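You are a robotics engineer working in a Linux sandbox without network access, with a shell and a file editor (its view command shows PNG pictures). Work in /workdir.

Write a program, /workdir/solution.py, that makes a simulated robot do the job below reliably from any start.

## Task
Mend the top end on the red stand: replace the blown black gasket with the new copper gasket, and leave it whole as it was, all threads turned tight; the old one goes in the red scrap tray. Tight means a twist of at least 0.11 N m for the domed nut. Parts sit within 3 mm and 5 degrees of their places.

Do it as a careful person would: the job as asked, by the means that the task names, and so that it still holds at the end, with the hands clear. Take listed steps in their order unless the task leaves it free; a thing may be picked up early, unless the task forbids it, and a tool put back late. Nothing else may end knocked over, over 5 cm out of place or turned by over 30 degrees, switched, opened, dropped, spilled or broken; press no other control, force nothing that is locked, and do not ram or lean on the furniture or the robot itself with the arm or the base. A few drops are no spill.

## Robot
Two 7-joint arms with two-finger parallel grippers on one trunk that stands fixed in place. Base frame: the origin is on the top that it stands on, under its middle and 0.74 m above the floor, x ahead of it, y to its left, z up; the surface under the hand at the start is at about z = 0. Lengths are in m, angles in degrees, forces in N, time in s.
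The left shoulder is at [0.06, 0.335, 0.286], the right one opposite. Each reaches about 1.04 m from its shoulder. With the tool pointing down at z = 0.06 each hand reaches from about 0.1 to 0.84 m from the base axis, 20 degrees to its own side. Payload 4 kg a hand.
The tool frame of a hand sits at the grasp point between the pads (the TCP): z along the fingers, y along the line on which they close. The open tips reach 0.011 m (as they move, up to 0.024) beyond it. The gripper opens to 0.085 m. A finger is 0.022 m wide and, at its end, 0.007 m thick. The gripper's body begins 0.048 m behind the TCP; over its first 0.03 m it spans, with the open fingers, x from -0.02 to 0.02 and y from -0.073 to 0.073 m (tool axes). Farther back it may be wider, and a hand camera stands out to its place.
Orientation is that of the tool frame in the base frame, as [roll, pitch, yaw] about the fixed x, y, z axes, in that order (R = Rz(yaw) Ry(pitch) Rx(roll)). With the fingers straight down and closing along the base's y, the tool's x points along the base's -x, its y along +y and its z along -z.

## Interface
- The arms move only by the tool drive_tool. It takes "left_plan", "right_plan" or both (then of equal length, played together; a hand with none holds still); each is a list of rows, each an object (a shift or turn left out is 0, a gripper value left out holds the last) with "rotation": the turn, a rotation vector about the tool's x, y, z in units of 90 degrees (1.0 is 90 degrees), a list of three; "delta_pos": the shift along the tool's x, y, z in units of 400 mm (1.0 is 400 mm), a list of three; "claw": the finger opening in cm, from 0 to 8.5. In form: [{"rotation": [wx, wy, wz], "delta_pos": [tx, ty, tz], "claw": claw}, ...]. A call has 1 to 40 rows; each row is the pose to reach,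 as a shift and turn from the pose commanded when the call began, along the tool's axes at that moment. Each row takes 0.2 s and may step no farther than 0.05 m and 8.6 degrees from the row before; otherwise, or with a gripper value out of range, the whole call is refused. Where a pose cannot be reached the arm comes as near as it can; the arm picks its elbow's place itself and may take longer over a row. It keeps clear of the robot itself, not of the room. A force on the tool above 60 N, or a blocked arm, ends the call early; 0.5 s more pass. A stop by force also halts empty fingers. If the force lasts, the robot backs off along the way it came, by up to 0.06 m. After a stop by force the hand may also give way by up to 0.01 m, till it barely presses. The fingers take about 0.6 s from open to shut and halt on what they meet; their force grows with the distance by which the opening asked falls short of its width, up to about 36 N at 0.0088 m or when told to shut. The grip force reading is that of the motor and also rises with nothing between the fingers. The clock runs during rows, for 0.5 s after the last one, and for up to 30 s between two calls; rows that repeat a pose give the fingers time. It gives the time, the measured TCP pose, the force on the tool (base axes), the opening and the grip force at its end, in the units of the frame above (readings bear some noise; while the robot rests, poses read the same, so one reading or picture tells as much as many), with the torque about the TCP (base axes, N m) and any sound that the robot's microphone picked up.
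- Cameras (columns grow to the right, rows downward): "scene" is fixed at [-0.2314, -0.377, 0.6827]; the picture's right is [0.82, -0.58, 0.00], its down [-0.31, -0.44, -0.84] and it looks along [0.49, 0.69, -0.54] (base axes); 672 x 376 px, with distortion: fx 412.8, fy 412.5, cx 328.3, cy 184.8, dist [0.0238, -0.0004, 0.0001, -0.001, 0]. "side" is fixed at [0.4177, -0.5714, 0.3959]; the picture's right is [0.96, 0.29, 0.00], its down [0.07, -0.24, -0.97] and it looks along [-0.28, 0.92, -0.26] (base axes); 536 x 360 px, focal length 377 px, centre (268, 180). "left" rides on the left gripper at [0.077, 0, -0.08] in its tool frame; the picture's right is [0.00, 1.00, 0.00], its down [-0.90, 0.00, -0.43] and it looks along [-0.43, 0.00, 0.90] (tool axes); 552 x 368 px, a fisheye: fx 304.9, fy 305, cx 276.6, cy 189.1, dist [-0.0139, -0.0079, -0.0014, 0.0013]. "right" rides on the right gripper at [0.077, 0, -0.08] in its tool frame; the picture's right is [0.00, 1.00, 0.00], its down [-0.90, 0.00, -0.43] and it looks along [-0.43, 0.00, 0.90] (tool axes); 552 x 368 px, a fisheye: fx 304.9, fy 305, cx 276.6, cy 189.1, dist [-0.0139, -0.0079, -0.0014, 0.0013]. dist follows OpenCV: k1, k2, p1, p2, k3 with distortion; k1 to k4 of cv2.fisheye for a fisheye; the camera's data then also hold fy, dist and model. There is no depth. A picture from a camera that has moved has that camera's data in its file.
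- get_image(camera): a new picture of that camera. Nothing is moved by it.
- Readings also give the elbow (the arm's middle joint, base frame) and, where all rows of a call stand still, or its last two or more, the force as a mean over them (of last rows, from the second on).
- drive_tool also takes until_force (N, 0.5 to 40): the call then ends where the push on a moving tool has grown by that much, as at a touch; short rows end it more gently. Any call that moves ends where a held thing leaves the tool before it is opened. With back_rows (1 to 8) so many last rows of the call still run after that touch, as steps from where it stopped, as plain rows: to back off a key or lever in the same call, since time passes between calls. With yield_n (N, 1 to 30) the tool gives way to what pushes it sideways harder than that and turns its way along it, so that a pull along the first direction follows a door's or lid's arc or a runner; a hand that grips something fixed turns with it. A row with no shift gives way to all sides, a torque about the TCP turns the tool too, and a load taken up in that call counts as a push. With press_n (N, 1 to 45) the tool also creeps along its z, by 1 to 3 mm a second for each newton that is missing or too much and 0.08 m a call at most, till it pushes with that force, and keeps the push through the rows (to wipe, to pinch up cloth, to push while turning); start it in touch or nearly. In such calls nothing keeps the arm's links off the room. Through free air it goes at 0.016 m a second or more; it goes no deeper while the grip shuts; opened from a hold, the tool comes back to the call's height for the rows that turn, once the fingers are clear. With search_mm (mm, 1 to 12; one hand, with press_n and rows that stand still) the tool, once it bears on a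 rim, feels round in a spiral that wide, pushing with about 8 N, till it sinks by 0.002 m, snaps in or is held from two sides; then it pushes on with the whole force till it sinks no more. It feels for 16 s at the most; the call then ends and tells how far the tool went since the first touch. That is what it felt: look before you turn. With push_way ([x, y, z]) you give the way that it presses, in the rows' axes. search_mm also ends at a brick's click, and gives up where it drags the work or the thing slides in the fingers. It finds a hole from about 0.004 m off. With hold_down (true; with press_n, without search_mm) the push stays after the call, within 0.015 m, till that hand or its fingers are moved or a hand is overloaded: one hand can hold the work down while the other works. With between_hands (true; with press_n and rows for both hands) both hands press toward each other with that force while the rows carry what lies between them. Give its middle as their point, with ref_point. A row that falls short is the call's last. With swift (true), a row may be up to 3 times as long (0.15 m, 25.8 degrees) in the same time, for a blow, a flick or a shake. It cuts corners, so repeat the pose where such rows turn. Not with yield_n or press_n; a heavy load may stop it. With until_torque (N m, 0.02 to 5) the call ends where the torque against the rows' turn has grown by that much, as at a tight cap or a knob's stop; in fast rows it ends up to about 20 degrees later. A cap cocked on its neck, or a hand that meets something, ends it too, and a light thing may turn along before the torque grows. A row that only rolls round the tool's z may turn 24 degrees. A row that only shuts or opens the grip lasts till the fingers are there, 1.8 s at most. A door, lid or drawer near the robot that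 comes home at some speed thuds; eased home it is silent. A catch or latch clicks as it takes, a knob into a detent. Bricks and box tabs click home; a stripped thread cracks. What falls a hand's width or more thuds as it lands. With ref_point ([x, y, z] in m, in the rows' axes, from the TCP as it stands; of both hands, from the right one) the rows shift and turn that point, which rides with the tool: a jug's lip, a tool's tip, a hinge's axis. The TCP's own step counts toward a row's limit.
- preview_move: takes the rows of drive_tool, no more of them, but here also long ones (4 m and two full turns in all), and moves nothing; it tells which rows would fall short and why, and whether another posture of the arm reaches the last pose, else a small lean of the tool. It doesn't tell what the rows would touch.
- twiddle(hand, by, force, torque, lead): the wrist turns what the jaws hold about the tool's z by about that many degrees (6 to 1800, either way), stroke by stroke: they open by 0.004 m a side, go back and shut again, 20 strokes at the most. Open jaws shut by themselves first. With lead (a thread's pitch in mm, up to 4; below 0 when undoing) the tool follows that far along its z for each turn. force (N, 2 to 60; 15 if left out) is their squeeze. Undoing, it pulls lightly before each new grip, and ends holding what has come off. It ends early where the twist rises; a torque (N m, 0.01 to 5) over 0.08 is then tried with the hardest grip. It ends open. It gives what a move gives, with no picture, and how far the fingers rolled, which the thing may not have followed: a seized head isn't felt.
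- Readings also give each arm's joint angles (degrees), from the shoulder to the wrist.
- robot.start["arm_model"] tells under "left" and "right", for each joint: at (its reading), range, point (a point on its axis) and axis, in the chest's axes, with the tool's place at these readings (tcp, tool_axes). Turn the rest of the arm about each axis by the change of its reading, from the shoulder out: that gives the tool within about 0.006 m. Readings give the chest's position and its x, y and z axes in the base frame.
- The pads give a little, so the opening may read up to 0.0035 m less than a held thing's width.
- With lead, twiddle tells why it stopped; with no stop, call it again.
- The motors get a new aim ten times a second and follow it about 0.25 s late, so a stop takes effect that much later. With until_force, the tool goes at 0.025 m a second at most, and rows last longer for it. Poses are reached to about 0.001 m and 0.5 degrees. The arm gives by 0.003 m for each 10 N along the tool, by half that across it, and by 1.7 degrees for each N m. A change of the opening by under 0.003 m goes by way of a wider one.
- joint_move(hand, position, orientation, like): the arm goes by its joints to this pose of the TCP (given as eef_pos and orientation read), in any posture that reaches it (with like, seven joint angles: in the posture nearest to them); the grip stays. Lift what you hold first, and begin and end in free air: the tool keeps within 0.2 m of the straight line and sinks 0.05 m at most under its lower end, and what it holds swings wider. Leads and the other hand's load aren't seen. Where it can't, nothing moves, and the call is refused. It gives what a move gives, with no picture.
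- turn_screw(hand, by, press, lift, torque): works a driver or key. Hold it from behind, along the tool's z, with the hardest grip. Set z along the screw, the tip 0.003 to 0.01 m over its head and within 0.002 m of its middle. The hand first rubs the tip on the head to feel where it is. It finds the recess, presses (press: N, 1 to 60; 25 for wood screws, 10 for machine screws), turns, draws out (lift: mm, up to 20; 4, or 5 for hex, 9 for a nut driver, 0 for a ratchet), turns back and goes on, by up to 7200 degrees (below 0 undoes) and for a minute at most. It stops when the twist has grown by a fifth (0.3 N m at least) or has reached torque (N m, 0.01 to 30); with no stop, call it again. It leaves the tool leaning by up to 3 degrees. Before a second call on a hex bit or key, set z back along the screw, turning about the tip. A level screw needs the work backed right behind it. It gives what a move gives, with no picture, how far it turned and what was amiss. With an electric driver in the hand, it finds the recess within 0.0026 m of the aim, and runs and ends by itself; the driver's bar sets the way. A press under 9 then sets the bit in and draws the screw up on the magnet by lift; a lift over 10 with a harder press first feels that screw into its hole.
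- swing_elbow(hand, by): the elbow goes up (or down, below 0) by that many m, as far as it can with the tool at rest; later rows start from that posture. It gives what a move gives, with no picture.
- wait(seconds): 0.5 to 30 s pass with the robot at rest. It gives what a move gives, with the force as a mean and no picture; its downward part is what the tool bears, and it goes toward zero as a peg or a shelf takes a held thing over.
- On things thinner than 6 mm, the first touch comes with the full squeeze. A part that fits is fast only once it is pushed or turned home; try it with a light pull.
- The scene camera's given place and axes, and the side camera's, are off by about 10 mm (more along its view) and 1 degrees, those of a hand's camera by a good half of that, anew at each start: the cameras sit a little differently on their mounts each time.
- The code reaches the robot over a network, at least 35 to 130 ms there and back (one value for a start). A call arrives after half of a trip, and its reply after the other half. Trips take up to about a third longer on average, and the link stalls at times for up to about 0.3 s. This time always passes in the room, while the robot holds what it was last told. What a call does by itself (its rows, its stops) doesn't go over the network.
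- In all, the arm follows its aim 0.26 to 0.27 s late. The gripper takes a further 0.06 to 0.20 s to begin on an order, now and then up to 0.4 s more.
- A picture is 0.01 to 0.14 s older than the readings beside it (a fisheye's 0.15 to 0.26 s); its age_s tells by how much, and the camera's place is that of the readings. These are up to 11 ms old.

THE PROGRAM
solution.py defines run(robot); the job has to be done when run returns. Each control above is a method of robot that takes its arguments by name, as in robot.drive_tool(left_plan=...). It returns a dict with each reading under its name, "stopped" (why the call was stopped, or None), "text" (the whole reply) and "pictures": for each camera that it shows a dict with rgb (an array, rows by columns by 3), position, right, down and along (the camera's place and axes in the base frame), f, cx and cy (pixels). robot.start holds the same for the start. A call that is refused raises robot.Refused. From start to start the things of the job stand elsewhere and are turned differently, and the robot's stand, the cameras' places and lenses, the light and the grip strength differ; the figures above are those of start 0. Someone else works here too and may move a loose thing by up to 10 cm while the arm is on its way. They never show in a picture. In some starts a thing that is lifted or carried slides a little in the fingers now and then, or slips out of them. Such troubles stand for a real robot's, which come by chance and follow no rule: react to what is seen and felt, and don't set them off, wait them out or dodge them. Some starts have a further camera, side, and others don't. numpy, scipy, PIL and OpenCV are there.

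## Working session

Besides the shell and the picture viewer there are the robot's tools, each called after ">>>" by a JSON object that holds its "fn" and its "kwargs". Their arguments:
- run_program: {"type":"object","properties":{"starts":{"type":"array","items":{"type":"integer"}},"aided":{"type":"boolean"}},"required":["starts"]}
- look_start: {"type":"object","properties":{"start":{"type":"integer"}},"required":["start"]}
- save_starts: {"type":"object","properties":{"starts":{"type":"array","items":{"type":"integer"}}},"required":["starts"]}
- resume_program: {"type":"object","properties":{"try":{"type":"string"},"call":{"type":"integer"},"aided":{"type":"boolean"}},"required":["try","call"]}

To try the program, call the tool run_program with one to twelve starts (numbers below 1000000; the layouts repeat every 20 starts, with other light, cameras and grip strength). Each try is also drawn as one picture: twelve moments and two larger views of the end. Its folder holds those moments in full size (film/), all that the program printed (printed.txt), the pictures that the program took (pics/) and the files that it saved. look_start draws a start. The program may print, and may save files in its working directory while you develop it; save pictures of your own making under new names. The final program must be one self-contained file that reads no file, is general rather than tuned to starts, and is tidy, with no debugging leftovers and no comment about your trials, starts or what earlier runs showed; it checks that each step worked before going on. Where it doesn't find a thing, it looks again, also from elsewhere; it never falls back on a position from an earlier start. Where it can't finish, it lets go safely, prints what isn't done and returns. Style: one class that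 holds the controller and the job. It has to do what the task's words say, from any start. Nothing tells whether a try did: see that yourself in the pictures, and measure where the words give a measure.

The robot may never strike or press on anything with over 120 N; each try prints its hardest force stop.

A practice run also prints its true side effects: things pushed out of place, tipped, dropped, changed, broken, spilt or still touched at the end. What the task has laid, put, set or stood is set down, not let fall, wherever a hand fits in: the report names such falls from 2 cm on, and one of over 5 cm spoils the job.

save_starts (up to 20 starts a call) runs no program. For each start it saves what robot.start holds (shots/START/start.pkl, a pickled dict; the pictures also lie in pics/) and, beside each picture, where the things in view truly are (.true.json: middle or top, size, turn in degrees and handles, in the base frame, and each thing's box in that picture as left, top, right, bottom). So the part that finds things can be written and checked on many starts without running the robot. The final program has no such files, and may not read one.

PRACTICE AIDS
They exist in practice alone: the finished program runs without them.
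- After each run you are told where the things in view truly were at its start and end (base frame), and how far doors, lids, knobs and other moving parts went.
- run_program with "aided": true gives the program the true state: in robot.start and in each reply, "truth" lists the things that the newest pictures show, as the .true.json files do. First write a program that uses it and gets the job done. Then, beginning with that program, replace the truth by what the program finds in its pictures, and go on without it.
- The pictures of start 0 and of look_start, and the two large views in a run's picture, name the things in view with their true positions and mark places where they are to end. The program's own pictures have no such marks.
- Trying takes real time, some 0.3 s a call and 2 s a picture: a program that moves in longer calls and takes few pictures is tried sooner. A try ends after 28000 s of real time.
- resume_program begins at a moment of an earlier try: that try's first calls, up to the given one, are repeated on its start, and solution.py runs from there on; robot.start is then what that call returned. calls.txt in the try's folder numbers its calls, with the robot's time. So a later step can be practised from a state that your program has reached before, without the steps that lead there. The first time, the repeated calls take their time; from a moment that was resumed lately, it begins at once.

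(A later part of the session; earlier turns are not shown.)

```bash
cd /workdir/dev; sed -n 1,480p job.py
```

```text
"""Changes the head gasket of the top end on the red stand, with the right hand and its camera.

The four domed nuts come off and are stood on the bench. The head is lifted by its valve springs,
with camshaft and rocker carrier riding on it. The gaskets are changed by their tabs, and all goes
back in reverse. Parts are found by drawing their outlines onto the edges in the pictures.

A pose is (place, axes). The hand is told by place, heading (where its camera points, in degrees
and not wrapped, so that it also tells the wrist's winding) and lean (back from the camera's side).
"""
import itertools
import re

import cv2
import numpy as np
from scipy import ndimage
from scipy.optimize import least_squares
from scipy.spatial.transform import Rotation


def turn(axis, degrees):
    return Rotation.from_euler(axis, degrees, degrees=True).as_matrix()


def wrap(angle, period=360):
    return (angle + period / 2) % period - period / 2


def bearing(vector):
    return np.degrees(np.arctan2(vector[1], vector[0]))


def up(z):
    return np.array([0.0, 0.0, z])


def level(place, z=0.0):
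    return np.array([place[0], place[1], z])


def apart(one, other):
    """Distance as seen from above."""
    return np.linalg.norm((one - other)[..., :2], axis=-1)


def kept_off(place, base, least):
    """The place, pushed straight away from the base if it is nearer than that."""
    return level(base + (place - base) * max(least / apart(place, base), 1), place[2])


def raised(pose, z):
    return pose[0] + up(z), pose[1]


def tilt(pose):
    return np.degrees(np.arccos(min(pose[1][2, 2], 1.0)))


def tool_axes(heading, lean=0.0):
    return turn('z', heading) @ np.diag([1.0, -1.0, -1.0]) @ turn('y', lean)


def pinching(place, heading, lean):
    """The hand's pose that has its fingertips over the place and its TCP at the place's height."""
    return place - PINCH * level(tool_axes(heading, lean)[:, 2]), heading, lean


def tip_reach(opening):
    """How far the fingertips stand out beyond the TCP."""
    return np.sqrt(0.058 ** 2 - (max(opening - 0.012, 0) / 2) ** 2) - 0.0339


def creases(image, faint):
    """The edges in a picture, as doubled angles whose length nears 1 where the step is well over `faint`."""
    doubled = ((np.gradient(image, axis=1) + 1j * np.gradient(image, axis=0)) ** 2).sum(2)
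    field = doubled / (np.abs(doubled) + faint ** 2)
    return np.dstack([field.real, field.imag]).astype(np.float32)


def draw_nut(axes, sight):
    """A nut with these axes as seen along the z of `sight`, 0.5 mm a pixel and lit from above."""
    across = np.arange(-28, 29, dtype=np.float32) / 2
    u, v, w = np.meshgrid(across, across, np.arange(-13, 13, 0.2, dtype=np.float32), sparse=True)
    x, y, z = (a * u + b * v + c * w for a, b, c in np.float32(axes.T @ sight))
    radius, flats = np.hypot(x, y), np.maximum(np.abs(x), 0.5 * np.abs(x) + 0.866 * np.abs(y))
    solid = (z < -7.5) & (radius < 8.5) | (z < 2.2) & (flats < 7) | (np.hypot(radius, z - 3.2) < 5.8)
    solid &= (z > -9) & ((radius > 3.6) | (z > 1))
    depth = cv2.GaussianBlur(np.where(solid.any(2), 0.2 * solid.argmax(2), 16), (0, 0), 0.6)
    normals = np.dstack([*np.gradient(depth, 0.5)[::-1], -np.ones_like(depth)])
    light = np.maximum(normals @ sight[2] / np.linalg.norm(normals, axis=2), 0) * solid.any(2)
    return cv2.GaussianBlur(light, (0, 0), 1)[..., None]


# Outlines are rows of (point, tangent) in mm, about the middle of the four studs,
# with the gasket's tab toward -y and z up from the part's foot.

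def edge(x0, y0, x1, y1, z):
    length = np.hypot(x1 - x0, y1 - y0)
    count = max(int(length / 1.5), 2)
    u = (np.arange(count) + 0.5) / count
    return np.c_[x0 + (x1 - x0) * u, y0 + (y1 - y0) * u,
                 np.tile([z, (x1 - x0) / length, (y1 - y0) / length, 0], (count, 1))]


def arc(x, y, radius, z, first=0, last=360):
    count = max(int(np.radians(last - first) * radius / 1.2), 3)
    a = np.radians(first + (last - first) * (np.arange(count) + 0.5) / count)
    return np.c_[x + radius * np.cos(a), y + radius * np.sin(a), np.full(count, z),
                 -np.sin(a), np.cos(a), np.zeros(count)]


def mirrored(*lines):
    return np.vstack(lines + tuple(line * [-1, 1, 1, 1, -1, 1] for line in lines))


def plate(x, y0, y1, r, z, gap=0):
    """A rectangle with round corners, left open for `gap` to each side of the middle of its low end."""
    return mirrored(edge(gap, y0, x - r, y0, z), arc(x - r, y0 + r, r, z, 270, 360),
                    edge(x, y0 + r, x, y1 - r, z), arc(x - r, y1 - r, r, z, 0, 90), edge(x - r, y1, 0, y1, z))


def part(name, lines, solids, swatch=((0, 0, 0),), tint=lambda red, blue, light: True):
    """A part's edges, the boxes that it fills, and where it shows which colour."""
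    rows = np.vstack(lines)
    return {'name': name, 'points': rows[:, :3] / 1000, 'tangents': rows[:, 3:],
            'solids': np.reshape(solids, (-1, 2, 3)) / 1000, 'swatch': np.array(swatch) / 1000, 'tint': tint}


STAND_BOLTS = [(x, y, 8) for x in (-48, 48) for y in (-56, 64)]
STUDS = [(24, -29), (-24, 29), (24, 29), (-24, -29)]
TAB_LINES = mirrored(edge(11, -69, 11, -42, 2), edge(0, -72.6, 8, -72.6, 2))
GASKET_LINES = [plate(36, -40, 52, 9, 2, gap=12), TAB_LINES, plate(22.5, 38, 46.6, 1, 2), arc(0, 0, 19.9, 2),
                *(arc(x, y, 4.8, 2) for x, y in STUDS)]
GASKET_SOLIDS = [[(-36, -40, 0), (36, 52, 1)], [(-11, -73, 0), (11, -40, 1)]]
GASKET_SWATCH = [(0, 31, 2), (30, -16, 2), (29, 0, 2), (-32, -36, 2),
                 *((side * x, y, 2) for x, y in ((30, 14), (12, -31), (31, 43), (13, 28)) for side in (-1, 1))]
GASKET_RIM = np.array([(x, 49.2, 0) for x in range(-20, 21, 5)]) / 1000
DARK = 0.95    # between black gasket and bare metal, as a share of the picture's middle brightness
HEAD_LINES = np.vstack([
    plate(45.9, -50, 57, 14, 36.5), plate(11.7, -7, 7, 1, 86.5),
    mirrored(edge(0, 47, 22.7, 47, 40), edge(22.7, 39, 22.7, 47, 40), edge(0, 38, 26, 38, 76),
             edge(0, -38, 26, -38, 76), edge(32.8, 15, 32.8, 31, 76), edge(32.8, -31, 32.8, -15, 76),
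             arc(33, 0, 13.7, 76, 95, 150), arc(33, 0, 13.7, 76, 210, 265))])
HEAD_SOLIDS = np.array([[(-44, -48, 0), (44, 55, 33)], [(-31, -37, 33), (31, 37, 75)], [(-11, -6.5, 75), (11, 6.5, 86)],
                        [(-28, -4, 75), (28, 4, 82)], [(-19, 39, 33), (19, 45, 73)]])
CYLINDER_SOLIDS = [[(-45, -49, 12), (45, 56, 94)], *([(x - 4.5, y - 4.5, 99), (x + 4.5, y + 4.5, 185)] for x, y in STUDS)]
ENGINE_BULK = np.array([[(-50, -54, 12), (50, 61, 195)]]) / 1000

ENGINE = part('top end', [HEAD_LINES + [0, 0, 97, 0, 0, 0], TAB_LINES + [0, 0, 96, 0, 0, 0], plate(58, -66, 74, 1, 8),
                          *(arc(x, y, 7, z) for x, y, z in STAND_BOLTS)],
              [*HEAD_SOLIDS + [0, 0, 97], *CYLINDER_SOLIDS, *([(x - 9, y - 9, 174), (x + 9, y + 9, 191)] for x, y in STUDS)])
HEAD = part('head', [HEAD_LINES, *(arc(x, y, 5, 76) for x, y in STUDS)], HEAD_SOLIDS)
OLD_GASKET = part('old gasket', GASKET_LINES, GASKET_SOLIDS, GASKET_SWATCH,
                  lambda red, blue, light: np.mean((blue > 0.82) & (red < 1.3) & (light < DARK)) > 0.45)
NEW_GASKET = part('new gasket', GASKET_LINES + [arc(0, 0, 23, 2)], GASKET_SOLIDS, GASKET_SWATCH,
                  lambda red, blue, light: np.mean((blue < 0.82) & (red > 1.05)) > 0.1)    # most of it may glare
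TRAY = part('scrap tray', [plate(62.3, -84.6, 84.6, 9, 23)], [],
            [(x, y, 4) for x in (-50, 50) for y in (-60, 0, 60)], lambda red, blue, light: np.median(red) > 1.8)
# The bare seat has much of a gasket's outline, and only the old gasket differs from it in brightness for sure.
SEATED_AGREEMENT = {HEAD['name']: 0.55, OLD_GASKET['name']: 0.42, NEW_GASKET['name']: 0.72}

# Heights over the bench, and the sizes that the fingers meet (m).
GASKET_SEAT, HEAD_SEAT, NUT_SEAT, THREAD_START, STUD_TOP, TRAY_FLOOR = 0.096, 0.097, 0.173, 0.181, 0.185, 0.004
TRAVEL_HEIGHT, RISE_HEIGHT, HIGH_REACH, WRIST_RANGE = 0.24, 0.15, 0.675, 152
PITCH = 0.00125
PINCH = 0.0175    # how far beyond the TCP the pads meet a small thing
NUT_WIDTH, NUT_GRIP, NUT_OPEN = 0.014, 0.0275, 0.023
NUT_POSTURES = [turn('z', yaw) for yaw in range(0, 60, 15)] + [turn('z', yaw) @ turn('y', 98) for yaw in range(0, 360, 15)]
HEAD_WIDTH, HEAD_GRIP, HEAD_OPEN = 0.065, np.array([0, 0.002, 0.0595]), 0.078
TAB_WIDTH, TAB_GRIP, TAB_OPEN = 0.0215, np.array([0, -0.065, 0.001]), 0.036
TORQUE_AIM, TORQUE_ENOUGH = 0.2, 0.135
ATTEMPTS = 5

# The robot's own footprint; the hand as discs (ahead, aside, height, radius) about its fingertips;
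# and what a load and the fingers round it need of the bench, as discs (ahead, aside, radius).
RIGHT_BASE, LEFT_BASE, HOME = np.array([0.06, -0.33, 0]), np.array([0.06, 0.33, 0]), np.array([0.36, -0.03, 0.42])
HAND_ROOM = [*((0, 0, height, 0.05) for height in (0.1, 0.17, 0.24, 0.31)), *((0, y, 0.065, 0.024) for y in (-0.05, 0.05)),
             *((0.08, y, 0.1, 0.025) for y in (-0.033, 0, 0.033))]
NUT_ROOM = {'discs': [(0, 0, 0.016), (0, -0.015, 0.014), (0, 0.015, 0.014)], 'height': NUT_GRIP, 'radius': 0.016, 'ease': 0.2}
HEAD_ROOM = {'discs': [(x, y, 0.023) for x in (-0.03, 0, 0.033) for y in (-0.024, 0, 0.024)],
             'height': HEAD_GRIP[2], 'radius': 0.062, 'ease': 0}
ALL_ROUND = np.arange(-180, 180, 15)
CELL = 0.003


class TopEndRepair:
    def __init__(self, robot):
        self.robot = robot
        self.reading = robot.start
        self.adopt_measured_pose()
        self.mount = np.zeros(6)    # how far the hand camera sits off its given place and axes
        self.poses = {}             # where each part was last known to be
        self.held = None            # the part in the hand, with its pose in the tool's frame
        self.engine = self.gasket_seat = self.bench = None
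        self.overviews = []         # pictures of the bench as it was at first
        self.taken = {}             # places on the bench that are in use, as (middle, radius)
        self.nuts = []              # each with its 'stud' and, while it is off, the 'place' where it was last known to be

    # ---------------------------------------------------------------- moving

    def tool(self):
        return (np.array(self.reading['right_eef_pos']),
                Rotation.from_euler('xyz', self.reading['right_orientation'], degrees=True).as_matrix())

    def fingertips(self):
        place, axes = self.tool()
        return place + PINCH * axes[:, 2]

    def opening(self):
        return self.reading['right_opening']

    def holds(self, width):
        return abs(self.opening() - width) < 0.003

    def adopt_measured_pose(self):
        self.aim = self.place, axes = self.tool()
        wound = self.reading['right_joint angles'][6] + bearing(self.place - RIGHT_BASE)
        self.heading = wound + wrap(bearing(axes[:, 1]) + 90 - wound)
        self.lean = round(np.degrees(np.arcsin(axes[2, 0])) / 3) * 3

    def here(self):
        return self.place, self.heading, self.lean

    def deviation(self):
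        """The shift and turn from where the hand should be to where it is."""
        place, axes = self.tool()
        return place - self.place, Rotation.from_matrix(axes @ tool_axes(self.heading, self.lean).T).as_rotvec()

    @staticmethod
    def line(start, end, step=0.045, opening=None):
        """Waypoints (place, heading, lean, opening) from start to end, easing into the last."""
        length = np.linalg.norm(end[0] - start[0])
        most = 23.5 if start[2] == end[2] == 0 and length < min(0.004, 3e-5 * abs(end[1] - start[1])) else 8.3
        count = int(np.ceil(max(length / step, np.hypot(end[1] - start[1], end[2] - start[2]) / most, 1e-6)))
        shares = [i / count for i in range(1, count)]
        shares += [1 - rest / length for rest in (0.012, 0.004, 0.001) if rest < 0.6 * length / count] + [1]
        return [(*(a + (b - a) * share for a, b in zip(start, end)), opening) for share in shares]

    def rows(self, way):
        rows, turning = [], np.zeros(3)
        for place, heading, lean, opening in way:
            short = Rotation.from_matrix(self.aim[1].T @ tool_axes(heading, lean)).as_rotvec(degrees=True)
            long = short * (1 - 360 / max(np.linalg.norm(short), 1e-9))
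            turning = min(short, long, key=lambda other: np.linalg.norm(other - turning))
            rows.append({'delta_pos': (self.aim[1].T @ (place - self.aim[0]) / 0.4).tolist(),
                         'rotation': (turning / 90).tolist()})
            if opening is not None:
                rows[-1]['claw'] = 100 * opening
        return rows

    def drive(self, way, **options):
        """Plays the waypoints. False if a touch, a twist, a lost load or the arm's reach ended them early."""
        for first in range(0, len(way), 40):
            start, rows = self.place, way[first:first + 40]
            self.reading = self.robot.drive_tool(right_plan=self.rows(rows), **options)
            self.place, self.heading, self.lean, _ = rows[-1]
            self.aim = self.place, tool_axes(self.heading, self.lean)
            stopped, (shift, twist) = self.reading['stopped'], self.deviation()
            short = np.linalg.norm(shift) > 0.008 or np.linalg.norm(twist) > 0.1
            if stopped and 'until_force' in options and 'measured' not in stopped:
                along = (self.place - start) / np.linalg.norm(self.place - start)
                self.place = start + along * ((self.tool()[0] - start) @ along)
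                self.aim = self.place, self.aim[1]
            elif stopped or short or 'press_n' in options:
                self.adopt_measured_pose()
            if stopped and 'left the tool' in stopped:
                print(f'The {self.held[0]["name"] if self.held else "nut"} has slipped out of the fingers.')
            elif stopped and not options:
                raise RuntimeError(stopped)
            if stopped or short:
                return False
        return True

    def move(self, place, heading=None, lean=None, step=0.045, **options):
        end = place, self.heading if heading is None else heading, self.lean if lean is None else lean
        return self.drive(self.line(self.here(), end, step), **options)

    def feel(self, place, force):
        """Moves gently toward the place. True if something stopped the hand on the way."""
        return not self.move(place, step=0.004, until_force=force)

    def grip(self, opening):
        self.drive([(*self.here(), opening)] * 2)

    def settle(self):
        """Trims the aim in free air until the hand reads where it was told to be."""
        for _ in range(2):
            shift, twist = self.deviation()
            if np.abs(shift).max() < 0.0006 and np.linalg.norm(twist) < 0.007:
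                return
            self.aim = self.aim[0] + 0.7 * shift, Rotation.from_rotvec(0.7 * twist).as_matrix() @ self.aim[1]
            self.drive([(*self.here(), None)])

    def reach(self, way):
        """How many of the waypoints the arm can reach, one after the other."""
        short = self.robot.preview_move(right_plan=self.rows(way)).get('right hand would fall short')
        return int(re.search(r'\d+', short).group()) - 1 if short else len(way)

    def way_up(self, pose, height):
        """Corners from the pose up to the height. On the way a hand far out draws in, and one leaning for a nut rights itself."""
        place, heading, lean = pose
        upright = lean if self.held or 0 <= lean <= 20 else 0
        stretch = max(apart(place, RIGHT_BASE) / HIGH_REACH, 1)
        top = level(RIGHT_BASE + (place - RIGHT_BASE) / stretch, max(place[2], height))
        if upright == lean and stretch == 1:
            return [pose, (top, heading, lean)]
        return [pose, (level(place, max(place[2], RISE_HEIGHT)), heading, lean),
                (kept_off(top, LEFT_BASE, 0.16 if stretch > 1 else 0), heading, upright)]

    def route(self, place, heading, lean, detour=False):
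        """The corners of a way to the pose: straight up, across above everything, and straight down.

        Close to either shoulder the hand makes a detour to do its turning farther out. None if there is no way."""
        there = place, heading, lean
        if apart(place, self.place) < 0.008 and abs(heading - self.heading) + abs(lean - self.lean) < 8:
            return [self.here(), there] if self.reach([(*there, None)]) else None
        height = max(TRAVEL_HEIGHT, STUD_TOP + 0.017 + self.hang() if self.held and self.held[0] is HEAD else 0)
        rise, fall = self.way_up(self.here(), height), self.way_up(there, height)[::-1]
        hub = kept_off(kept_off((rise[-1][0] + fall[0][0]) / 2, RIGHT_BASE, 0.42), LEFT_BASE, 0.24)
        facing = bearing(hub - RIGHT_BASE)
        turning = [(hub, np.clip(pose[1], facing - WRIST_RANGE, facing + WRIST_RANGE), pose[2]) for pose in (rise[-1], fall[0])]
        choices = [rise + fall, rise + turning + fall]
        if detour or min(apart(self.place, RIGHT_BASE), apart(place, RIGHT_BASE)) < 0.36 and abs(heading - self.heading) > 60:
            choices.reverse()
        for corners in choices:
            legs = [self.line(start, end) for start, end in zip(corners, corners[1:])]
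            skip = sum(map(len, legs)) // (41 - len(legs)) + 1
            way = [point for leg in legs for point in leg[::-skip][::-1]]
            if self.reach(way) == len(way):
                return corners
        return None

    def travel(self, place, heading, lean=0, opening=None, exact=True):
        """False if the load was lost on the way."""
        for detour in (False, True, True):
            corners = self.route(place, heading, lean, detour)
            if not corners:
                break
            way = [(*self.here(), None)]
            for start, end in zip(corners, corners[1:]):
                rising = end[0][2] > start[0][2] and end is not corners[-1]
                way += self.line(start, end, 0.025 if self.held else 0.045, None if rising else opening)
            arrived = self.drive(way)
            if arrived and exact:
                self.settle()
            if arrived or self.reading['stopped']:
                return arrived
        raise RuntimeError('there is no way for the arm')

    def first_reachable(self, hand_poses):
        """The first (place, heading, lean) that the arm can travel to, with its heading wound to suit the wrist."""
        for place, heading, lean in hand_poses:
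            facing = bearing(place - RIGHT_BASE)
            hand = place, facing + wrap(heading - facing), lean
            if self.route(*hand):
                return hand
        return None

    def hand_for(self, pose):
        """The hand's place, heading and lean that bring the held part to the pose."""
        _, offset, relative = self.held
        axes = pose[1] @ relative.T
        heading = self.heading + wrap(bearing(axes[:, 1]) + 90 - self.heading)
        lean = np.degrees(np.arcsin(axes[2, 0]))
        return pose[0] - tool_axes(heading, lean) @ offset, heading, lean

    def held_pose(self):
        (place, axes), (_, offset, relative) = self.tool(), self.held
        return place + axes @ offset, axes @ relative

    def hang(self):
        """How far the held part's foot is below the TCP."""
        return self.tool()[0][2] - self.held_pose()[0][2]

    def note_held(self, model, pose):
        place, axes = self.tool()
        self.held = model, (pose[0] - place) @ axes, axes.T @ pose[1]

    def release(self):
        if self.held:
            self.poses[self.held[0]['name']], self.held = self.held_pose(), None
        self.grip(min(max(self.opening() + 0.014, 0.026), 0.08))

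    def put_down(self):
        """Lowers whatever is in the fingers until it rests, lets go and lifts the hand clear."""
        if self.opening() > 0.003 and self.reading['right_grasp_force'] > 5:
            self.feel(level(self.place, 0.015), 8 if self.opening() > 0.04 else 3)
        self.release()
        self.move(self.place + up(0.05))

    def go_home(self):
        """Lifts the empty hand high over the bench and brings the arm into its usual posture."""
        for corner in self.way_up(self.here(), TRAVEL_HEIGHT)[1:]:
            self.move(*corner)
        self.move(level(0.7 * self.place + 0.3 * HOME, HOME[2]))
        self.reading = self.robot.joint_move(hand='right', position=HOME.tolist(), orientation=[180, 0, 90],
                                             like=[45, 15, 0, 70, 0, 95, 45])
        self.adopt_measured_pose()

    def untwist(self):
        """Goes home if the shoulder has swung round or the elbow or wrist has turned over."""
        angles = self.reading['right_joint angles']
        if not self.held and (abs(angles[0] - bearing(self.place - RIGHT_BASE)) > 75 or angles[3] < 8 or angles[5] < 0):
            self.go_home()

    def stow_left_arm(self, shoulder):
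        """Folds the left arm out to its side, its shoulder turned by the given angle."""
        angles = [shoulder, -10, shoulder + 75, 80, 10, 100, -150]
        model = self.robot.start['arm_model']['left']
        place, axes = np.array(model['tcp']), np.array(model['tool_axes']).T
        for angle, at, point, axis in reversed(list(zip(angles, model['at'], model['point'], model['axis']))):
            rotation = Rotation.from_rotvec(np.array(axis) * (angle - at), degrees=True).as_matrix()
            place, axes = point + rotation @ (place - point), rotation @ axes
        self.reading = self.robot.joint_move(
            hand='left', position=(place + self.robot.start['chest position']).tolist(),
            orientation=Rotation.from_matrix(axes).as_euler('xyz', degrees=True).tolist(), like=angles)

    # ---------------------------------------------------------------- seeing

    def look(self):
        picture = self.robot.get_image(camera='right')['pictures']['right']
        image = cv2.GaussianBlur(np.asarray(picture['rgb'], np.float32), (0, 0), 0.6)
        half, tip = self.opening() / 2 - 0.0015, tip_reach(self.opening()) + 0.002
        finger = np.array([[(-0.013, half, -0.03), (0.013, half + 0.018, tip)],
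                           [(-0.019, half, -0.07), (0.019, half + 0.05, tip - 0.04)]])
        screens = {'fingers': (self.tool(), np.vstack([finger, finger * [1, -1, 1]]))}
        if self.engine:
            screens[ENGINE['name']] = self.engine, np.array(CYLINDER_SOLIDS) / 1000
        if self.held:
            screens[self.held[0]['name']] = self.held_pose(), self.held[0]['solids']
        axes = np.array([picture['right'], picture['down'], picture['along']], float).T
        return {'image': image / max(np.median(image.max(2)), 1), 'position': np.array(picture['position'], float),
                'axes': Rotation.from_matrix(axes).as_matrix(), 'focal': np.array([picture['f'], picture['fy']]),
                'centre': np.array([picture['cx'], picture['cy']]), 'dist': list(picture['dist']), 'screens': screens,
                'hand': self.here()}

    def look_from(self, hand_poses):
        """A picture from the first of the poses that the arm can reach; None if it reaches none."""
        self.untwist()
        hand = self.first_reachable(hand_poses)
        if hand:
            self.travel(*hand, opening=None if self.held else 0.085, exact=False)
        return hand and self.look()

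    def look_around(self, place):
        """Yields pictures of the place from above, each from another side or from higher up."""
        heading = self.heading
        for height, side in itertools.product((0.3, 0.4), (0, 180, 90, -90)):
            offsets = [(0, 0.55 * height, 0), (0, -0.55 * height, 0)] if self.held else [(0.03, 0, 0)]
            spots = [level(place, height) + turn('z', heading + side) @ offset for offset in offsets]
            view = self.look_from((spot, heading + side, 0) for spot in sorted(spots, key=lambda spot: -spot[0]))
            if view:
                yield view

    def camera(self, view, mount=None):
        mount = self.mount if mount is None else mount
        return view['position'] + view['axes'] @ mount[:3], view['axes'] @ Rotation.from_rotvec(mount[3:]).as_matrix()

    def project(self, view, points, mount=None):
        place, axes = self.camera(view, mount)
        local = (points - place) @ axes
        radial = np.maximum(np.hypot(local[..., 0], local[..., 1]), 1e-9)
        angle = np.arctan2(radial, local[..., 2])
        bent = angle * np.polyval([*view['dist'][::-1], 1], np.minimum(angle, 1.4) ** 2)
        return local[..., :2] * (bent / radial)[..., None] * view['focal'] + view['centre']

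    def visible(self, view, points, **screens):
        """Which points lie in the picture with no box between them and the camera."""
        pixels = self.project(view, points)
        seen = (pixels > 4).all(-1) & (pixels < np.array(view['image'].shape[1::-1]) - 5).all(-1)
        for (place, axes), boxes in {**view['screens'], **screens}.values():
            local = (points - place) @ axes
            way = (self.camera(view)[0] - place) @ axes - local + 1e-9
            for low, high in boxes:
                cuts = (low - local) / way, (high - local) / way
                enter, leave = np.minimum(*cuts).max(-1), np.maximum(*cuts).min(-1)
                seen &= (enter > leave) | (leave < 0.005) | (enter > 1)
        return seen

    @staticmethod
    def sample(view, pixels):
```

```bash
cd /workdir/dev; sed -n 480,900p job.py
```

```text
    def sample(view, pixels):
        x, y = np.moveaxis(pixels.astype(np.float32), -1, 0)
        return cv2.remap(view['image'], x, y, cv2.INTER_CUBIC, borderMode=cv2.BORDER_REPLICATE)

    def from_above(self, view, middle, grid, **screens):
        """The picture laid onto the level plane through `middle` (rows along y), and where it is valid."""
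        points = middle + np.stack(np.broadcast_arrays(grid, grid[:, None], 0), axis=-1)
        return self.sample(view, self.project(view, points)), self.visible(view, points, **screens)

    def outline(self, view, model, pose):
        """Which of the model's points show, their pixels, and the directions across its edges there."""
        points = pose[0] + model['points'] @ pose[1].T
        seen = self.visible(view, points, **{model['name']: (pose, model['solids'])})
        pixels = self.project(view, points[seen])
        along = self.project(view, points[seen] + 1e-4 * model['tangents'][seen] @ pose[1].T) - pixels
        return seen, pixels, along[:, ::-1] * [1, -1] / np.linalg.norm(along, axis=1)[:, None]

    def agreement(self, view, model, pose):
        """From 0 to 1: how well the picture shows this part, in its own colour, at this pose."""
        seen, pixels, normals = self.outline(view, model, pose)
        in_hand = self.held and self.held[0] is model
        if seen.mean() < (0.2 if in_hand or model is TRAY else 0.4):
            return 0.0
        swatch = pose[0] + model['swatch'] @ pose[1].T
        swatch = swatch[self.visible(view, swatch, **{model['name']: (pose, [])})]
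        if len(swatch) and not in_hand:
            red, green, blue = np.maximum(self.sample(view, self.project(view, swatch)[None])[0].T, 1e-3)
            if not model['tint'](red / green, blue / green, green):
                return 0.0
        across, along = (((self.sample(view, (pixels + way)[None]) - self.sample(view, (pixels - way)[None])) ** 2).sum(2)
                         for way in (normals, normals[:, ::-1] * [1, -1]))
        return float(np.mean((across - along) / (across + along + 0.06 ** 2)))

    def match_edges(self, view, model, pose, span):
        """For each point of the model that shows: the strongest edge near it, within `span` metres."""
        seen, pixels, normals = self.outline(view, model, pose)
        if seen.sum() < 8:
            return None
        distances = np.linalg.norm(pose[0] + model['points'][seen] @ pose[1].T - self.camera(view)[0], axis=1)
        width = np.clip(span * view['focal'][0] / distances, 1.2, 30)
        steps = np.arange(-int(4 * width.max()) - 2, int(4 * width.max()) + 3) / 2
        profiles = self.sample(view, pixels[:, None] + steps[:, None] * normals[:, None])
        slopes = 2 * np.linalg.norm(np.gradient(ndimage.uniform_filter1d(profiles, 3, axis=0), axis=1), axis=2)
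        peaks = (slopes[:, 1:-1] >= slopes[:, :-2]) & (slopes[:, 1:-1] > slopes[:, 2:])
        merit = peaks * np.sqrt(slopes[:, 1:-1]) * np.exp(-0.5 * (steps[1:-1] / width[:, None]) ** 2)
        best = merit.argmax(1) + 1
        before, at, after = (slopes[np.arange(len(best)), best + i] for i in (-1, 0, 1))
        offsets = steps[best] + 0.25 * np.clip((before - after) / np.minimum(before - 2 * at + after, -1e-9), -1, 1)
        return view, seen, pixels + offsets[:, None] * normals, normals, np.clip(at / 0.06 - 0.15, 0, 1) * (merit.max(1) > 0)

    def adjust(self, matches, model, pose, free, tolerance):
        """Moves the pose onto the matched edges. `free` names its freedoms; a 'C' also frees the camera's mount."""
        matches = [match for match in matches if match]
        if not matches:
            return pose
        free = np.array([letter in free for letter in 'xyzXYZCCCCCC'])
        scale = np.repeat([1e-3, 1e-2, 1e-3, 3e-3], 3)
        weights = np.concatenate([match[4] for match in matches])

        def unpack(x):
            change = np.zeros(12)
            change[free] = x * scale[free]
            return (pose[0] + change[:3], pose[1] @ Rotation.from_rotvec(change[3:6]).as_matrix()), self.mount + change[6:]

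        def misses(x):
            (place, axes), mount = unpack(x)
            points = place + model['points'] @ axes.T
            across = [((self.project(view, points[seen], mount) - pixels) * normals).sum(1)
                      for view, seen, pixels, normals, _ in matches]
            return np.r_[np.concatenate(across) * weights, 0.1 * x]

        pose, self.mount = unpack(least_squares(misses, np.zeros(free.sum()), loss='cauchy', f_scale=tolerance, max_nfev=15).x)
        return pose

    def fit(self, views, model, pose, free='xyZ', spans=(0.003, 0.0015, 0.0008, 0.0005)):
        for span in spans:
            matches = [self.match_edges(view, model, pose, span) for view in views]
            pose = self.adjust(matches, model, pose, free, max(span * 600, 0.4))
        return pose

    def search(self, view, model, middle, radius, yaws=np.arange(-180, 180, 7.5), cell=0.002):
        """Yields the upright poses near `middle` at which the model's edges agree best with the picture."""
        size, count = int(np.linalg.norm(model['points'][:, :2], axis=1).max() / cell) + 2, int(radius / cell)
        grid = np.arange(-count - size, count + size + 1) * cell
        scores = np.zeros((len(yaws), 2 * count + 1, 2 * count + 1), np.float32)
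        for z in np.unique(model['points'][:, 2]):
            image, valid = self.from_above(view, middle + up(z), grid)
            field = cv2.GaussianBlur(creases(image, 0.04) * valid[..., None], (0, 0), 0.8)
            layer = model['points'][:, 2] == z
            for score, yaw in zip(scores, yaws):
                spots = np.rint((model['points'][layer] @ turn('z', yaw).T)[:, :2] / cell).astype(int) + size
                tangents = model['tangents'][layer] @ turn('z', yaw).T
                doubled = -(tangents[:, 0] + 1j * tangents[:, 1]) ** 2
                stamp = np.zeros((2 * size + 1, 2 * size + 1, 2), np.float32)
                np.add.at(stamp, (spots[:, 1], spots[:, 0]), np.c_[doubled.real, doubled.imag])
                score += cv2.matchTemplate(field, stamp, cv2.TM_CCORR)
        for _ in range(3):
            index, row, column = np.unravel_index(scores.argmax(), scores.shape)
            yield middle + np.array([column - count, row - count, 0]) * cell, turn('z', yaws[index])
            scores[:, max(row - 10, 0):row + 11, max(column - 10, 0):column + 11] = 0

    def best_fit(self, view, model, guesses, free, least=0.5):
        """The pose that the picture bears out, starting from the guesses; None if it bears out none."""
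        best = None
        for guess in guesses:
            pose = self.fit([view], model, guess, free)
            agreement = self.agreement(view, model, pose)
            if agreement > least:
                best, least = pose, agreement
            if agreement > (0.9 if model is TRAY else 0.65):
                break
        return best

    def spot(self, view, model, near, radius):
        """The part's pose in this picture: seated, caught on the studs, or else lying on the bench or on something low."""
        if model is TRAY:
            known = [self.poses[TRAY['name']]] if TRAY['name'] in self.poses else []
            return self.best_fit(view, TRAY, itertools.chain(known, self.search(view, TRAY, level(near), 0.33)), 'xyZ')
        if model['name'] in self.poses and apart(near, self.engine[0]) < 0.04 + radius:
            height = HEAD_SEAT if model is HEAD else GASKET_SEAT
            seat = raised(self.engine, height)
            pose = self.best_fit(view, model, [seat], 'xyzZ', SEATED_AGREEMENT[model['name']])
            if pose:
                return pose
            leans = [(0, 0)] if model is HEAD else [(0, 0), (0, 12), (0, -12), *((x, 0) for x in (10, -10, 20, -20, 30, -30))]
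            hanging = ((seat[0] + up(z), seat[1] @ turn('xy', lean)) for z in np.arange(0, 0.095, 0.01) for lean in leans)
            on_top = self.search(view, model, level(seat[0], STUD_TOP), 0.05)
            pose = self.best_fit(view, model, itertools.chain(hanging, on_top), 'xyzXYZ')
            if pose and not self.seated(pose, height):
                return pose
        if model is HEAD:    # it looks much the same from either end, but is never turned round
            yaws = bearing(self.engine[1][:, 0]) + np.arange(-82.5, 90, 7.5)
            return self.best_fit(view, HEAD, self.search(view, HEAD, level(near), radius, yaws), 'xyzZ')
        poses = [self.best_fit(view, model, self.search(view, model, level(near, z), radius), free)
                 for z, free in ((0.002, 'xyzXYZ'), (0.011, 'xyzXYZ'), (0.02, 'xyzZ'))]
        return max(filter(None, poses), key=lambda pose: self.agreement(view, model, pose) - 0.004 * tilt(pose), default=None)

    def find(self, model, *views):
        """Finds a part in the given pictures or, failing that, in new ones taken round its last place."""
        near = self.poses.get(model['name'], self.engine)[0]
        for view in itertools.chain(views, self.look_around(near)):
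            pose = self.spot(view, model, near, 0.03) or self.spot(view, model, near, 0.33)
            if pose:
                self.poses[model['name']] = pose
                return pose
        raise RuntimeError(f'the {model["name"]} is nowhere to be seen')

    def see_held(self):
        """Measures how the part sits in the fingers now. False if it is not there."""
        model, (place, axes), pivot = self.held[0], self.held_pose(), self.fingertips()
        guesses = ((pivot + axes @ turn('x', angle) @ (axes.T @ (place - pivot) + shift), axes @ turn('x', angle))
                   for angle in (0, -6, 6, -12, 12, -20, 20, -30)
                   for shift in ((0, 0, 0), (0, 0, -0.005), (0, 0.005, 0), (0, -0.005, 0)))
        pose = self.opening() > 0.003 and self.best_fit(self.look(), model, guesses, 'xyzXZ')
        if pose:
            self.note_held(model, pose)
        return bool(pose)

    def see_nut(self, view, near, least, others=()):
        """The pose of a steel-grey nut that stands or lies within about 14 mm of the place; None if there is none."""
        place, camera = self.camera(view)
        along = near + up(0.008) - place
        sight = np.array([np.cross(camera[:, 1], along), np.cross(along, np.cross(camera[:, 1], along)), along]).T
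        sight /= np.linalg.norm(sight, axis=0)
        grid = np.arange(-56, 57) * 0.0005
        rays = along + grid[:, None] * sight[:, 0] + grid[:, None, None] * sight[:, 1]
        image = np.log(np.maximum(self.sample(view, self.project(view, place + rays)), 0) + 0.1)
        field = cv2.GaussianBlur(creases(image, 0.08), (0, 0), 1.3)
        disc = np.float32(np.hypot(*np.mgrid[-28:29, -28:29]) < 27)
        strength = np.sqrt(cv2.matchTemplate((field ** 2).sum(2), disc, cv2.TM_CCORR) + 15)
        places = (place + rays * (near[2] + 0.0085 - place[2]) / rays[..., 2:])[28:-28, 28:-28]
        bolts = self.engine[0] + np.array(STAND_BOLTS) / 1000 @ self.engine[1].T
        reddish = ndimage.uniform_filter(np.float32(image[..., 0] - image[..., 2] > 0.25), 17)[28:-28, 28:-28]
        allowed = (reddish < 0.6) & np.all([apart(places, other) > 0.008 for other in (*bolts, *others)], axis=0)
        best = None
        for axes in NUT_POSTURES:
            stamp = cv2.GaussianBlur(creases(draw_nut(axes, sight), 0.09), (0, 0), 1.3) * disc[..., None]
            score = allowed * cv2.matchTemplate(field, stamp / np.linalg.norm(stamp), cv2.TM_CCORR) / strength + 0.04 * axes[2, 2]
            if score.max() > least:
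                best, least = (level(places.reshape(-1, 3)[score.argmax()], near[2]), axes), score.max()
        return best

    def changes(self, pairs, floor, least):
        """Places at that height where something of a nut's size differs within the pairs of pictures, plainest first."""
        grid = np.arange(-330, 331) * 0.001 if floor == 0 else np.arange(-90, 91) * 0.001
        middle, bulk = level(self.engine[0], floor), (self.engine, ENGINE_BULK if floor == 0 else [])
        total, count = np.zeros((len(grid), len(grid))), 1
        for pair in pairs:
            (now, valid), (then, also) = (self.from_above(view, middle + up(0.007), grid, bulk=bulk) for view in pair)
            now, then = (np.log(np.maximum(image, 0) + 0.1) for image in (now, then))
            now -= cv2.GaussianBlur(now - then, (0, 0), 12)
            differing = np.maximum(now - cv2.dilate(then, None), cv2.erode(then, None) - now).max(2)
            differing = np.clip(differing / 0.1 - 0.3, 0, 1) * (valid & also)
            total += np.maximum(cv2.GaussianBlur(differing, (0, 0), 5) - 1.5 * cv2.GaussianBlur(differing, (0, 0), 14), 0)
            count += valid & also
        plainness = total / count
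        peaks = np.argwhere((plainness == ndimage.maximum_filter(plainness, 21)) & (plainness > least))
        return [middle + (grid[column], grid[row], 0) for row, column in sorted(peaks, key=lambda peak: -plainness[tuple(peak)])]

    # ---------------------------------------------------------------- room on the bench

    def map_bench(self, views):
        """Maps how far each spot is from anything on the bench ('ground'), from the engine and the robot ('solid'),
        and from these and whatever else is so big that it may be tall ('air')."""
        grid = np.arange(-110, 111) * CELL
        points = self.engine[0] + np.stack(np.broadcast_arrays(grid, grid[:, None], 0), axis=-1)
        layers = [self.from_above(view, self.engine[0], grid, bulk=(self.engine, ENGINE_BULK)) for view in views]
        mosaic = np.ma.median(np.ma.array([np.log(np.maximum(image, 0.02)) for image, _ in layers],
                                          mask=[np.dstack([~valid] * 3) for _, valid in layers]), axis=0)
        known, mosaic = ~np.ma.getmaskarray(mosaic)[..., 0], mosaic.filled(0)
        hue = ndimage.uniform_filter(mosaic[..., ::2] - mosaic[..., 1:2], (2, 2, 1))
        local = np.abs((points - self.engine[0]) @ self.engine[1] - [0, 0.004, 0])[..., :2]
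        off_stand = (local - [0.058, 0.07]).max(-1)
        off_robot = np.min([apart(points, base) for base in (up(0), LEFT_BASE, RIGHT_BASE)], axis=0)
        robot, solid = off_robot < 0.08, (off_robot < 0.062) | ((local - [0.047, 0.055]).max(-1) < 0)
        free = np.zeros_like(known)
        for bare, tolerance in (((off_stand > 0.008) & (off_stand < 0.022), 0.22),
                                (apart(points, np.array([0.06, 0.15, 0])) < 0.03, 0.07)):
            if (bare & known).any():
                alike = known & (np.linalg.norm(hue - np.median(hue[bare & known], axis=0), axis=2) < tolerance)
                alike &= ndimage.morphological_gradient(mosaic[..., 1], 3) < 0.3
                labels, _ = ndimage.label(ndimage.binary_opening(alike & ~robot, iterations=3))
                free |= np.isin(labels, labels[bare]) & (labels > 0)
        free = ndimage.binary_closing(free, iterations=2) & (off_stand > 0)
        tray = self.poses[TRAY['name']]
        low = free | (np.abs((points - tray[0]) @ tray[1])[..., :2] < [0.066, 0.088]).all(-1)
        wide = ndimage.distance_transform_edt(np.pad(~low, 12, constant_values=True)) * CELL > 0.066
        tall = robot | solid | (ndimage.distance_transform_edt(~wide)[12:-12, 12:-12] * CELL < 0.033)
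        self.bench = {'points': points, **{kind: ndimage.distance_transform_edt(~things) * CELL
                                           for kind, things in (('ground', ~free), ('solid', solid), ('air', tall))}}

    def clearance(self, kind, points):
        return ndimage.map_coordinates(self.bench[kind], (points - self.bench['points'][0, 0])[:, 1::-1].T / CELL, order=1)

    def air_room(self, places, heading, lean=0, kind='air'):
        """How much room the hand has to spare from tall things when its fingertips are at these places."""
        return np.min([self.clearance(kind, places + tool_axes(heading, lean) @ (ahead, aside, -height)) - radius
                       for ahead, aside, height, radius in HAND_ROOM], axis=0)

    def ground_room(self, places, heading, need):
        """How much room a load and the fingers have to spare on the bench at these places."""
        spare = []
        for ahead, aside, radius in need['discs']:
            points = places + turn('z', heading) @ (ahead, aside, 0)
            spare.append(self.clearance('ground', points) - radius)
            spare += [apart(points, middle) - size - radius for middle, size in self.taken.values()]
        return np.min(spare, axis=0)

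    def choose_spot(self, near, need, headings, lean=0):
        """A free place near the given one to set something down, as the hand's pose there.

        The hand must also have room there when upright, and for any (turn, lean) that the need names under 'next'.
        Its 'ease' tells how much to prefer places well within reach, away from the left arm and ahead of the trunk."""
        ways = list(dict.fromkeys([(0, lean), (0, 0), *need.get('next', ())]))
        places = self.bench['points']
        places = places[(self.bench['ground'] > 0.015) & (np.abs(apart(places, RIGHT_BASE) - 0.475) < 0.195)]
        merits = np.min([[np.minimum(self.air_room(places, heading + turned, leaning), self.ground_room(places, heading + turned, need))
                          for heading in headings] for turned, leaning in ways], axis=0)
        awkward = np.maximum([apart(places, RIGHT_BASE) - 0.6, 0.25 - apart(places, LEFT_BASE), 0.16 - places[:, 0]], 0).sum(0)
        merits = np.where(merits > 0, np.minimum(merits, 0.012) - 0.04 * apart(places, near) - need['ease'] * awkward, -np.inf)
        for _ in range(60):
            which, best = np.unravel_index(merits.argmax(), merits.shape)
            if merits[which, best] == -np.inf:
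                break
            hands = [self.first_reachable([pinching(level(places[best], need['height']), headings[which] + turned, leaning)])
                     for turned, leaning in ways]
            if all(hands):
                return hands[0]
            merits[np.ix_(np.abs(wrap(np.subtract(headings, headings[which]))) < 20, apart(places, places[best]) < 0.03)] = -np.inf
        raise RuntimeError('there is no free place on the bench')

    def set_down(self, name, near, need, headings, lean, force):
        """Stands the load on a free place and lets go. False if it was lost before that."""
        width = self.opening()
        self.taken.pop(name, None)
        for attempt in range(ATTEMPTS):
            place, heading, _ = self.choose_spot(near, need, headings, lean)
            if not self.travel(place + up(0.03), heading, lean):
                return False
            self.feel(place - up(0.012), force)
            if not self.holds(width):
                return False
            if self.place[2] < place[2] + 0.011 or self.held and self.see_held() and self.held_pose()[0][2] < 0.008:
                self.taken[name] = level(self.fingertips()), need['radius']
                self.release()
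                return True
            self.taken[name, attempt] = level(self.fingertips()), need['radius']
        raise RuntimeError('every place that looked free is in use')

    # ---------------------------------------------------------------- surveying

    def survey(self):
        try:
            self.stow_left_arm(25)
        except self.robot.Refused:
            self.travel(np.array([0.4, -0.2, 0.42]), self.heading, exact=False)
            self.stow_left_arm(25)
        for x, y, heading in ((0.25, 0.08, 180), (0.33, 0.08, 0), (0.35, -0.15, 90), (0.35, 0.2, 0), (0.55, 0, 0)):
            view = self.look_from([(np.array([x, y, 0.42]), heading, 0)])
            if view and self.measure_engine(view):
                return
        raise RuntimeError('the top end is nowhere to be seen')

    def measure_engine(self, overview):
        """Finds the top end, then looks at it from all sides, which also shows how the camera is mounted."""
        yaws = np.array([-4, 0, 4])
        guesses = [next(self.search(overview, ENGINE, place, 0.016, bearing(axes[:, 0]) + side + yaws))
                   for place, axes in self.search(overview, ENGINE, level(self.place), 0.26) for side in (0, 180)]
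        merits = [self.agreement(overview, ENGINE, self.fit([overview], ENGINE, guess, 'xyzZ')) for guess in guesses]
        if max(merits) < 0.35:
            return False
        pose = guesses[np.argmax(merits)]
        studs = [pose[0] + pose[1] @ (x / 1000, y / 1000, 0) for x, y in STUDS]
        nearest = min(studs, key=lambda stud: apart(stud, LEFT_BASE))
        self.stow_left_arm(float(np.clip(-bearing(nearest - LEFT_BASE), 15, 60)))
        views = [overview]
        for heading, ahead, height in ((180, -0.01, 0.3), (90, -0.01, 0.3), (0, -0.01, 0.3), (0, 0.08, 0.34), (-90, -0.01, 0.3)):
            view = self.look_from((level(pose[0], height) + turn('z', heading + off) @ (ahead, 0, 0), heading + off, 0)
                                  for off in (0, 25, -25))
            views += [view] if view else []
        matches = []
        for view in views:
            own = next(self.search(view, ENGINE, pose[0], 0.026, bearing(pose[1][:, 0]) + yaws, 0.0015))
            matches.append(self.match_edges(view, ENGINE, self.fit([view], ENGINE, own, 'xyzZ'), 0.0006))
        for tolerance in (10, 2):
            pose = self.adjust(matches, ENGINE, pose, 'xyZC', tolerance)
        pose = self.fit(views, ENGINE, pose, 'xyZC', (0.0012, 0.0008, 0.0005, 0.0005))
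        if len(views) < 4 or np.mean([self.agreement(view, ENGINE, pose) for view in views]) < 0.5:
            self.mount = np.zeros(6)
            return False
        self.engine, self.gasket_seat, self.overviews = pose, raised(pose, GASKET_SEAT), views
        self.poses.update({HEAD['name']: raised(pose, HEAD_SEAT), OLD_GASKET['name']: self.gasket_seat})
        self.nuts = [{'name': f'nut {number}', 'stud': pose[0] + pose[1] @ (x / 1000, y / 1000, 0)}
                     for number, (x, y) in enumerate(STUDS, 1)]
        self.find(TRAY, *views)
        self.map_bench(views)
        gasket = self.poses['rest'] = self.find(NEW_GASKET, *views)
        self.taken['tab'] = gasket[0] + gasket[1] @ TAB_GRIP, 0.055
        self.taken[HEAD['name']] = self.choose_spot(pose[0], HEAD_ROOM, self.head_headings(pose))[0], HEAD_ROOM['radius']
        return True

    # ---------------------------------------------------------------- nuts

    def measure_stroke(self, nut):
        """Finds the headings between which the hand can turn over a stud: whole flats, starting square on."""
        self.untwist()
        stud, facing = nut['stud'], bearing(nut['stud'] - RIGHT_BASE)
        outward = max(bearing(stud - LEFT_BASE), -60)
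        hand = self.first_reachable((level(stud, 0.225), outward + off, 0) for off in (0, 30, -30, 60, 120))
        if not hand:
            raise RuntimeError(f'{nut["name"]} is out of reach')
        self.travel(*hand, opening=None if self.holds(NUT_WIDTH) else NUT_OPEN)
        ends = []
        for side in (-1, 1):
            headings = np.r_[np.arange(self.heading, facing + side * WRIST_RANGE, side * 8)[:39], facing + side * WRIST_RANGE]
            count = self.reach([(level(stud, NUT_SEAT + NUT_GRIP), heading, 0, None) for heading in headings])
            ends.append(headings[max(count - 1, 0)])
        stroke = (ends[1] - ends[0]) // 60 * 60
        if stroke < 60:
            raise RuntimeError(f'there is no room to turn {nut["name"]}')
        low = ends[0] + (bearing(self.engine[1][:, 1]) - ends[0]) % 60
        nut['low'] = low if low + stroke <= ends[1] else (ends[0] + ends[1] - stroke) / 2
        nut['high'] = nut['low'] + stroke

    def regrip(self, place, heading):
        """Waypoints that open the fingers, roll to the heading and shut them on the nut again."""
        return [(*self.here(), NUT_OPEN), (self.place, self.heading, 0, None),
                *self.line((self.place, self.heading, 0), (place, heading, 0)), (place, heading, 0, 0.0)]

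    def comes_off(self, nut):
        """Pulls lightly on the gripped nut. True if it follows the hand past the end of the thread."""
        self.feel(level(nut['stud'], THREAD_START + NUT_GRIP + 0.009), 5)
        return self.holds(NUT_WIDTH) and self.tool()[0][2] > THREAD_START + NUT_GRIP + 0.005

    def unscrew(self, nut, height):
        """Turns the nut up its stud from that height, stroke by stroke, until it is off or the fingers find none."""
        stroke = nut['high'] - nut['low']
        for turned in np.arange(0, 3300, stroke):
            place = level(nut['stud'], min(height + PITCH * turned / 360, THREAD_START) + NUT_GRIP)
            end = place + up(PITCH * stroke / 360 + 0.0012)
            self.drive(self.regrip(place, nut['low']) + self.line((place, nut['low'], 0), (end, nut['high'], 0))
                       + [(end, nut['high'], 0, None)])
            nearly_off = height + PITCH * (turned + stroke) / 360 > THREAD_START - 0.0018
            if not self.holds(NUT_WIDTH) or nearly_off and self.comes_off(nut):
                return
        raise RuntimeError(f'{nut["name"]} does not come off')

    def take_from_stud(self, nut, height):
        """Unscrews the nut that stands at that height on its stud. False if there is none."""
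        self.measure_stroke(nut)
        self.move(self.place, nut['low'])
        if not self.feel(level(nut['stud'], height + NUT_GRIP), 8):
            self.unscrew(nut, height)
        return self.holds(NUT_WIDTH)

    def stand_nut(self, nut, need=NUT_ROOM, lean=0):
        """Sets the held nut down on its stud's side of the engine. True if it is seen upright there."""
        outward = self.engine[0] + 4 * (nut['stud'] - self.engine[0])
        parked = self.opening() > 0.011 and self.set_down(nut['name'], outward, need, ALL_ROUND, lean, 2.5)
        nut.update(place=level(self.fingertips()), heading=self.heading)
        return parked and self.still_stands(nut)

    def park_nut(self, nut):
        nut.update(place=level(self.fingertips()), centred=True)
        if not (self.holds(NUT_WIDTH) and self.stand_nut(nut)):
            self.recover_nut(nut, [])

    def still_stands(self, nut):
        """Hovers over the place where the nut was left. True if it is seen upright there."""
        self.untwist()
        hand = self.first_reachable([(level(nut['place'], 0.08), nut['heading'], 0)])
        pose = hand and self.travel(*hand, opening=0.03) and self.see_nut(self.look(), nut['place'], 0.33)
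        if pose and not (nut['centred'] and apart(pose[0], nut['place']) < 0.003):
            nut.update(place=pose[0], centred=False)
        return bool(pose) and tilt(pose) < 45

    def take_off_nuts(self):
        for nut in self.nuts:
            if 'place' not in nut:
                self.take_from_stud(nut, NUT_SEAT)
                self.park_nut(nut)
```

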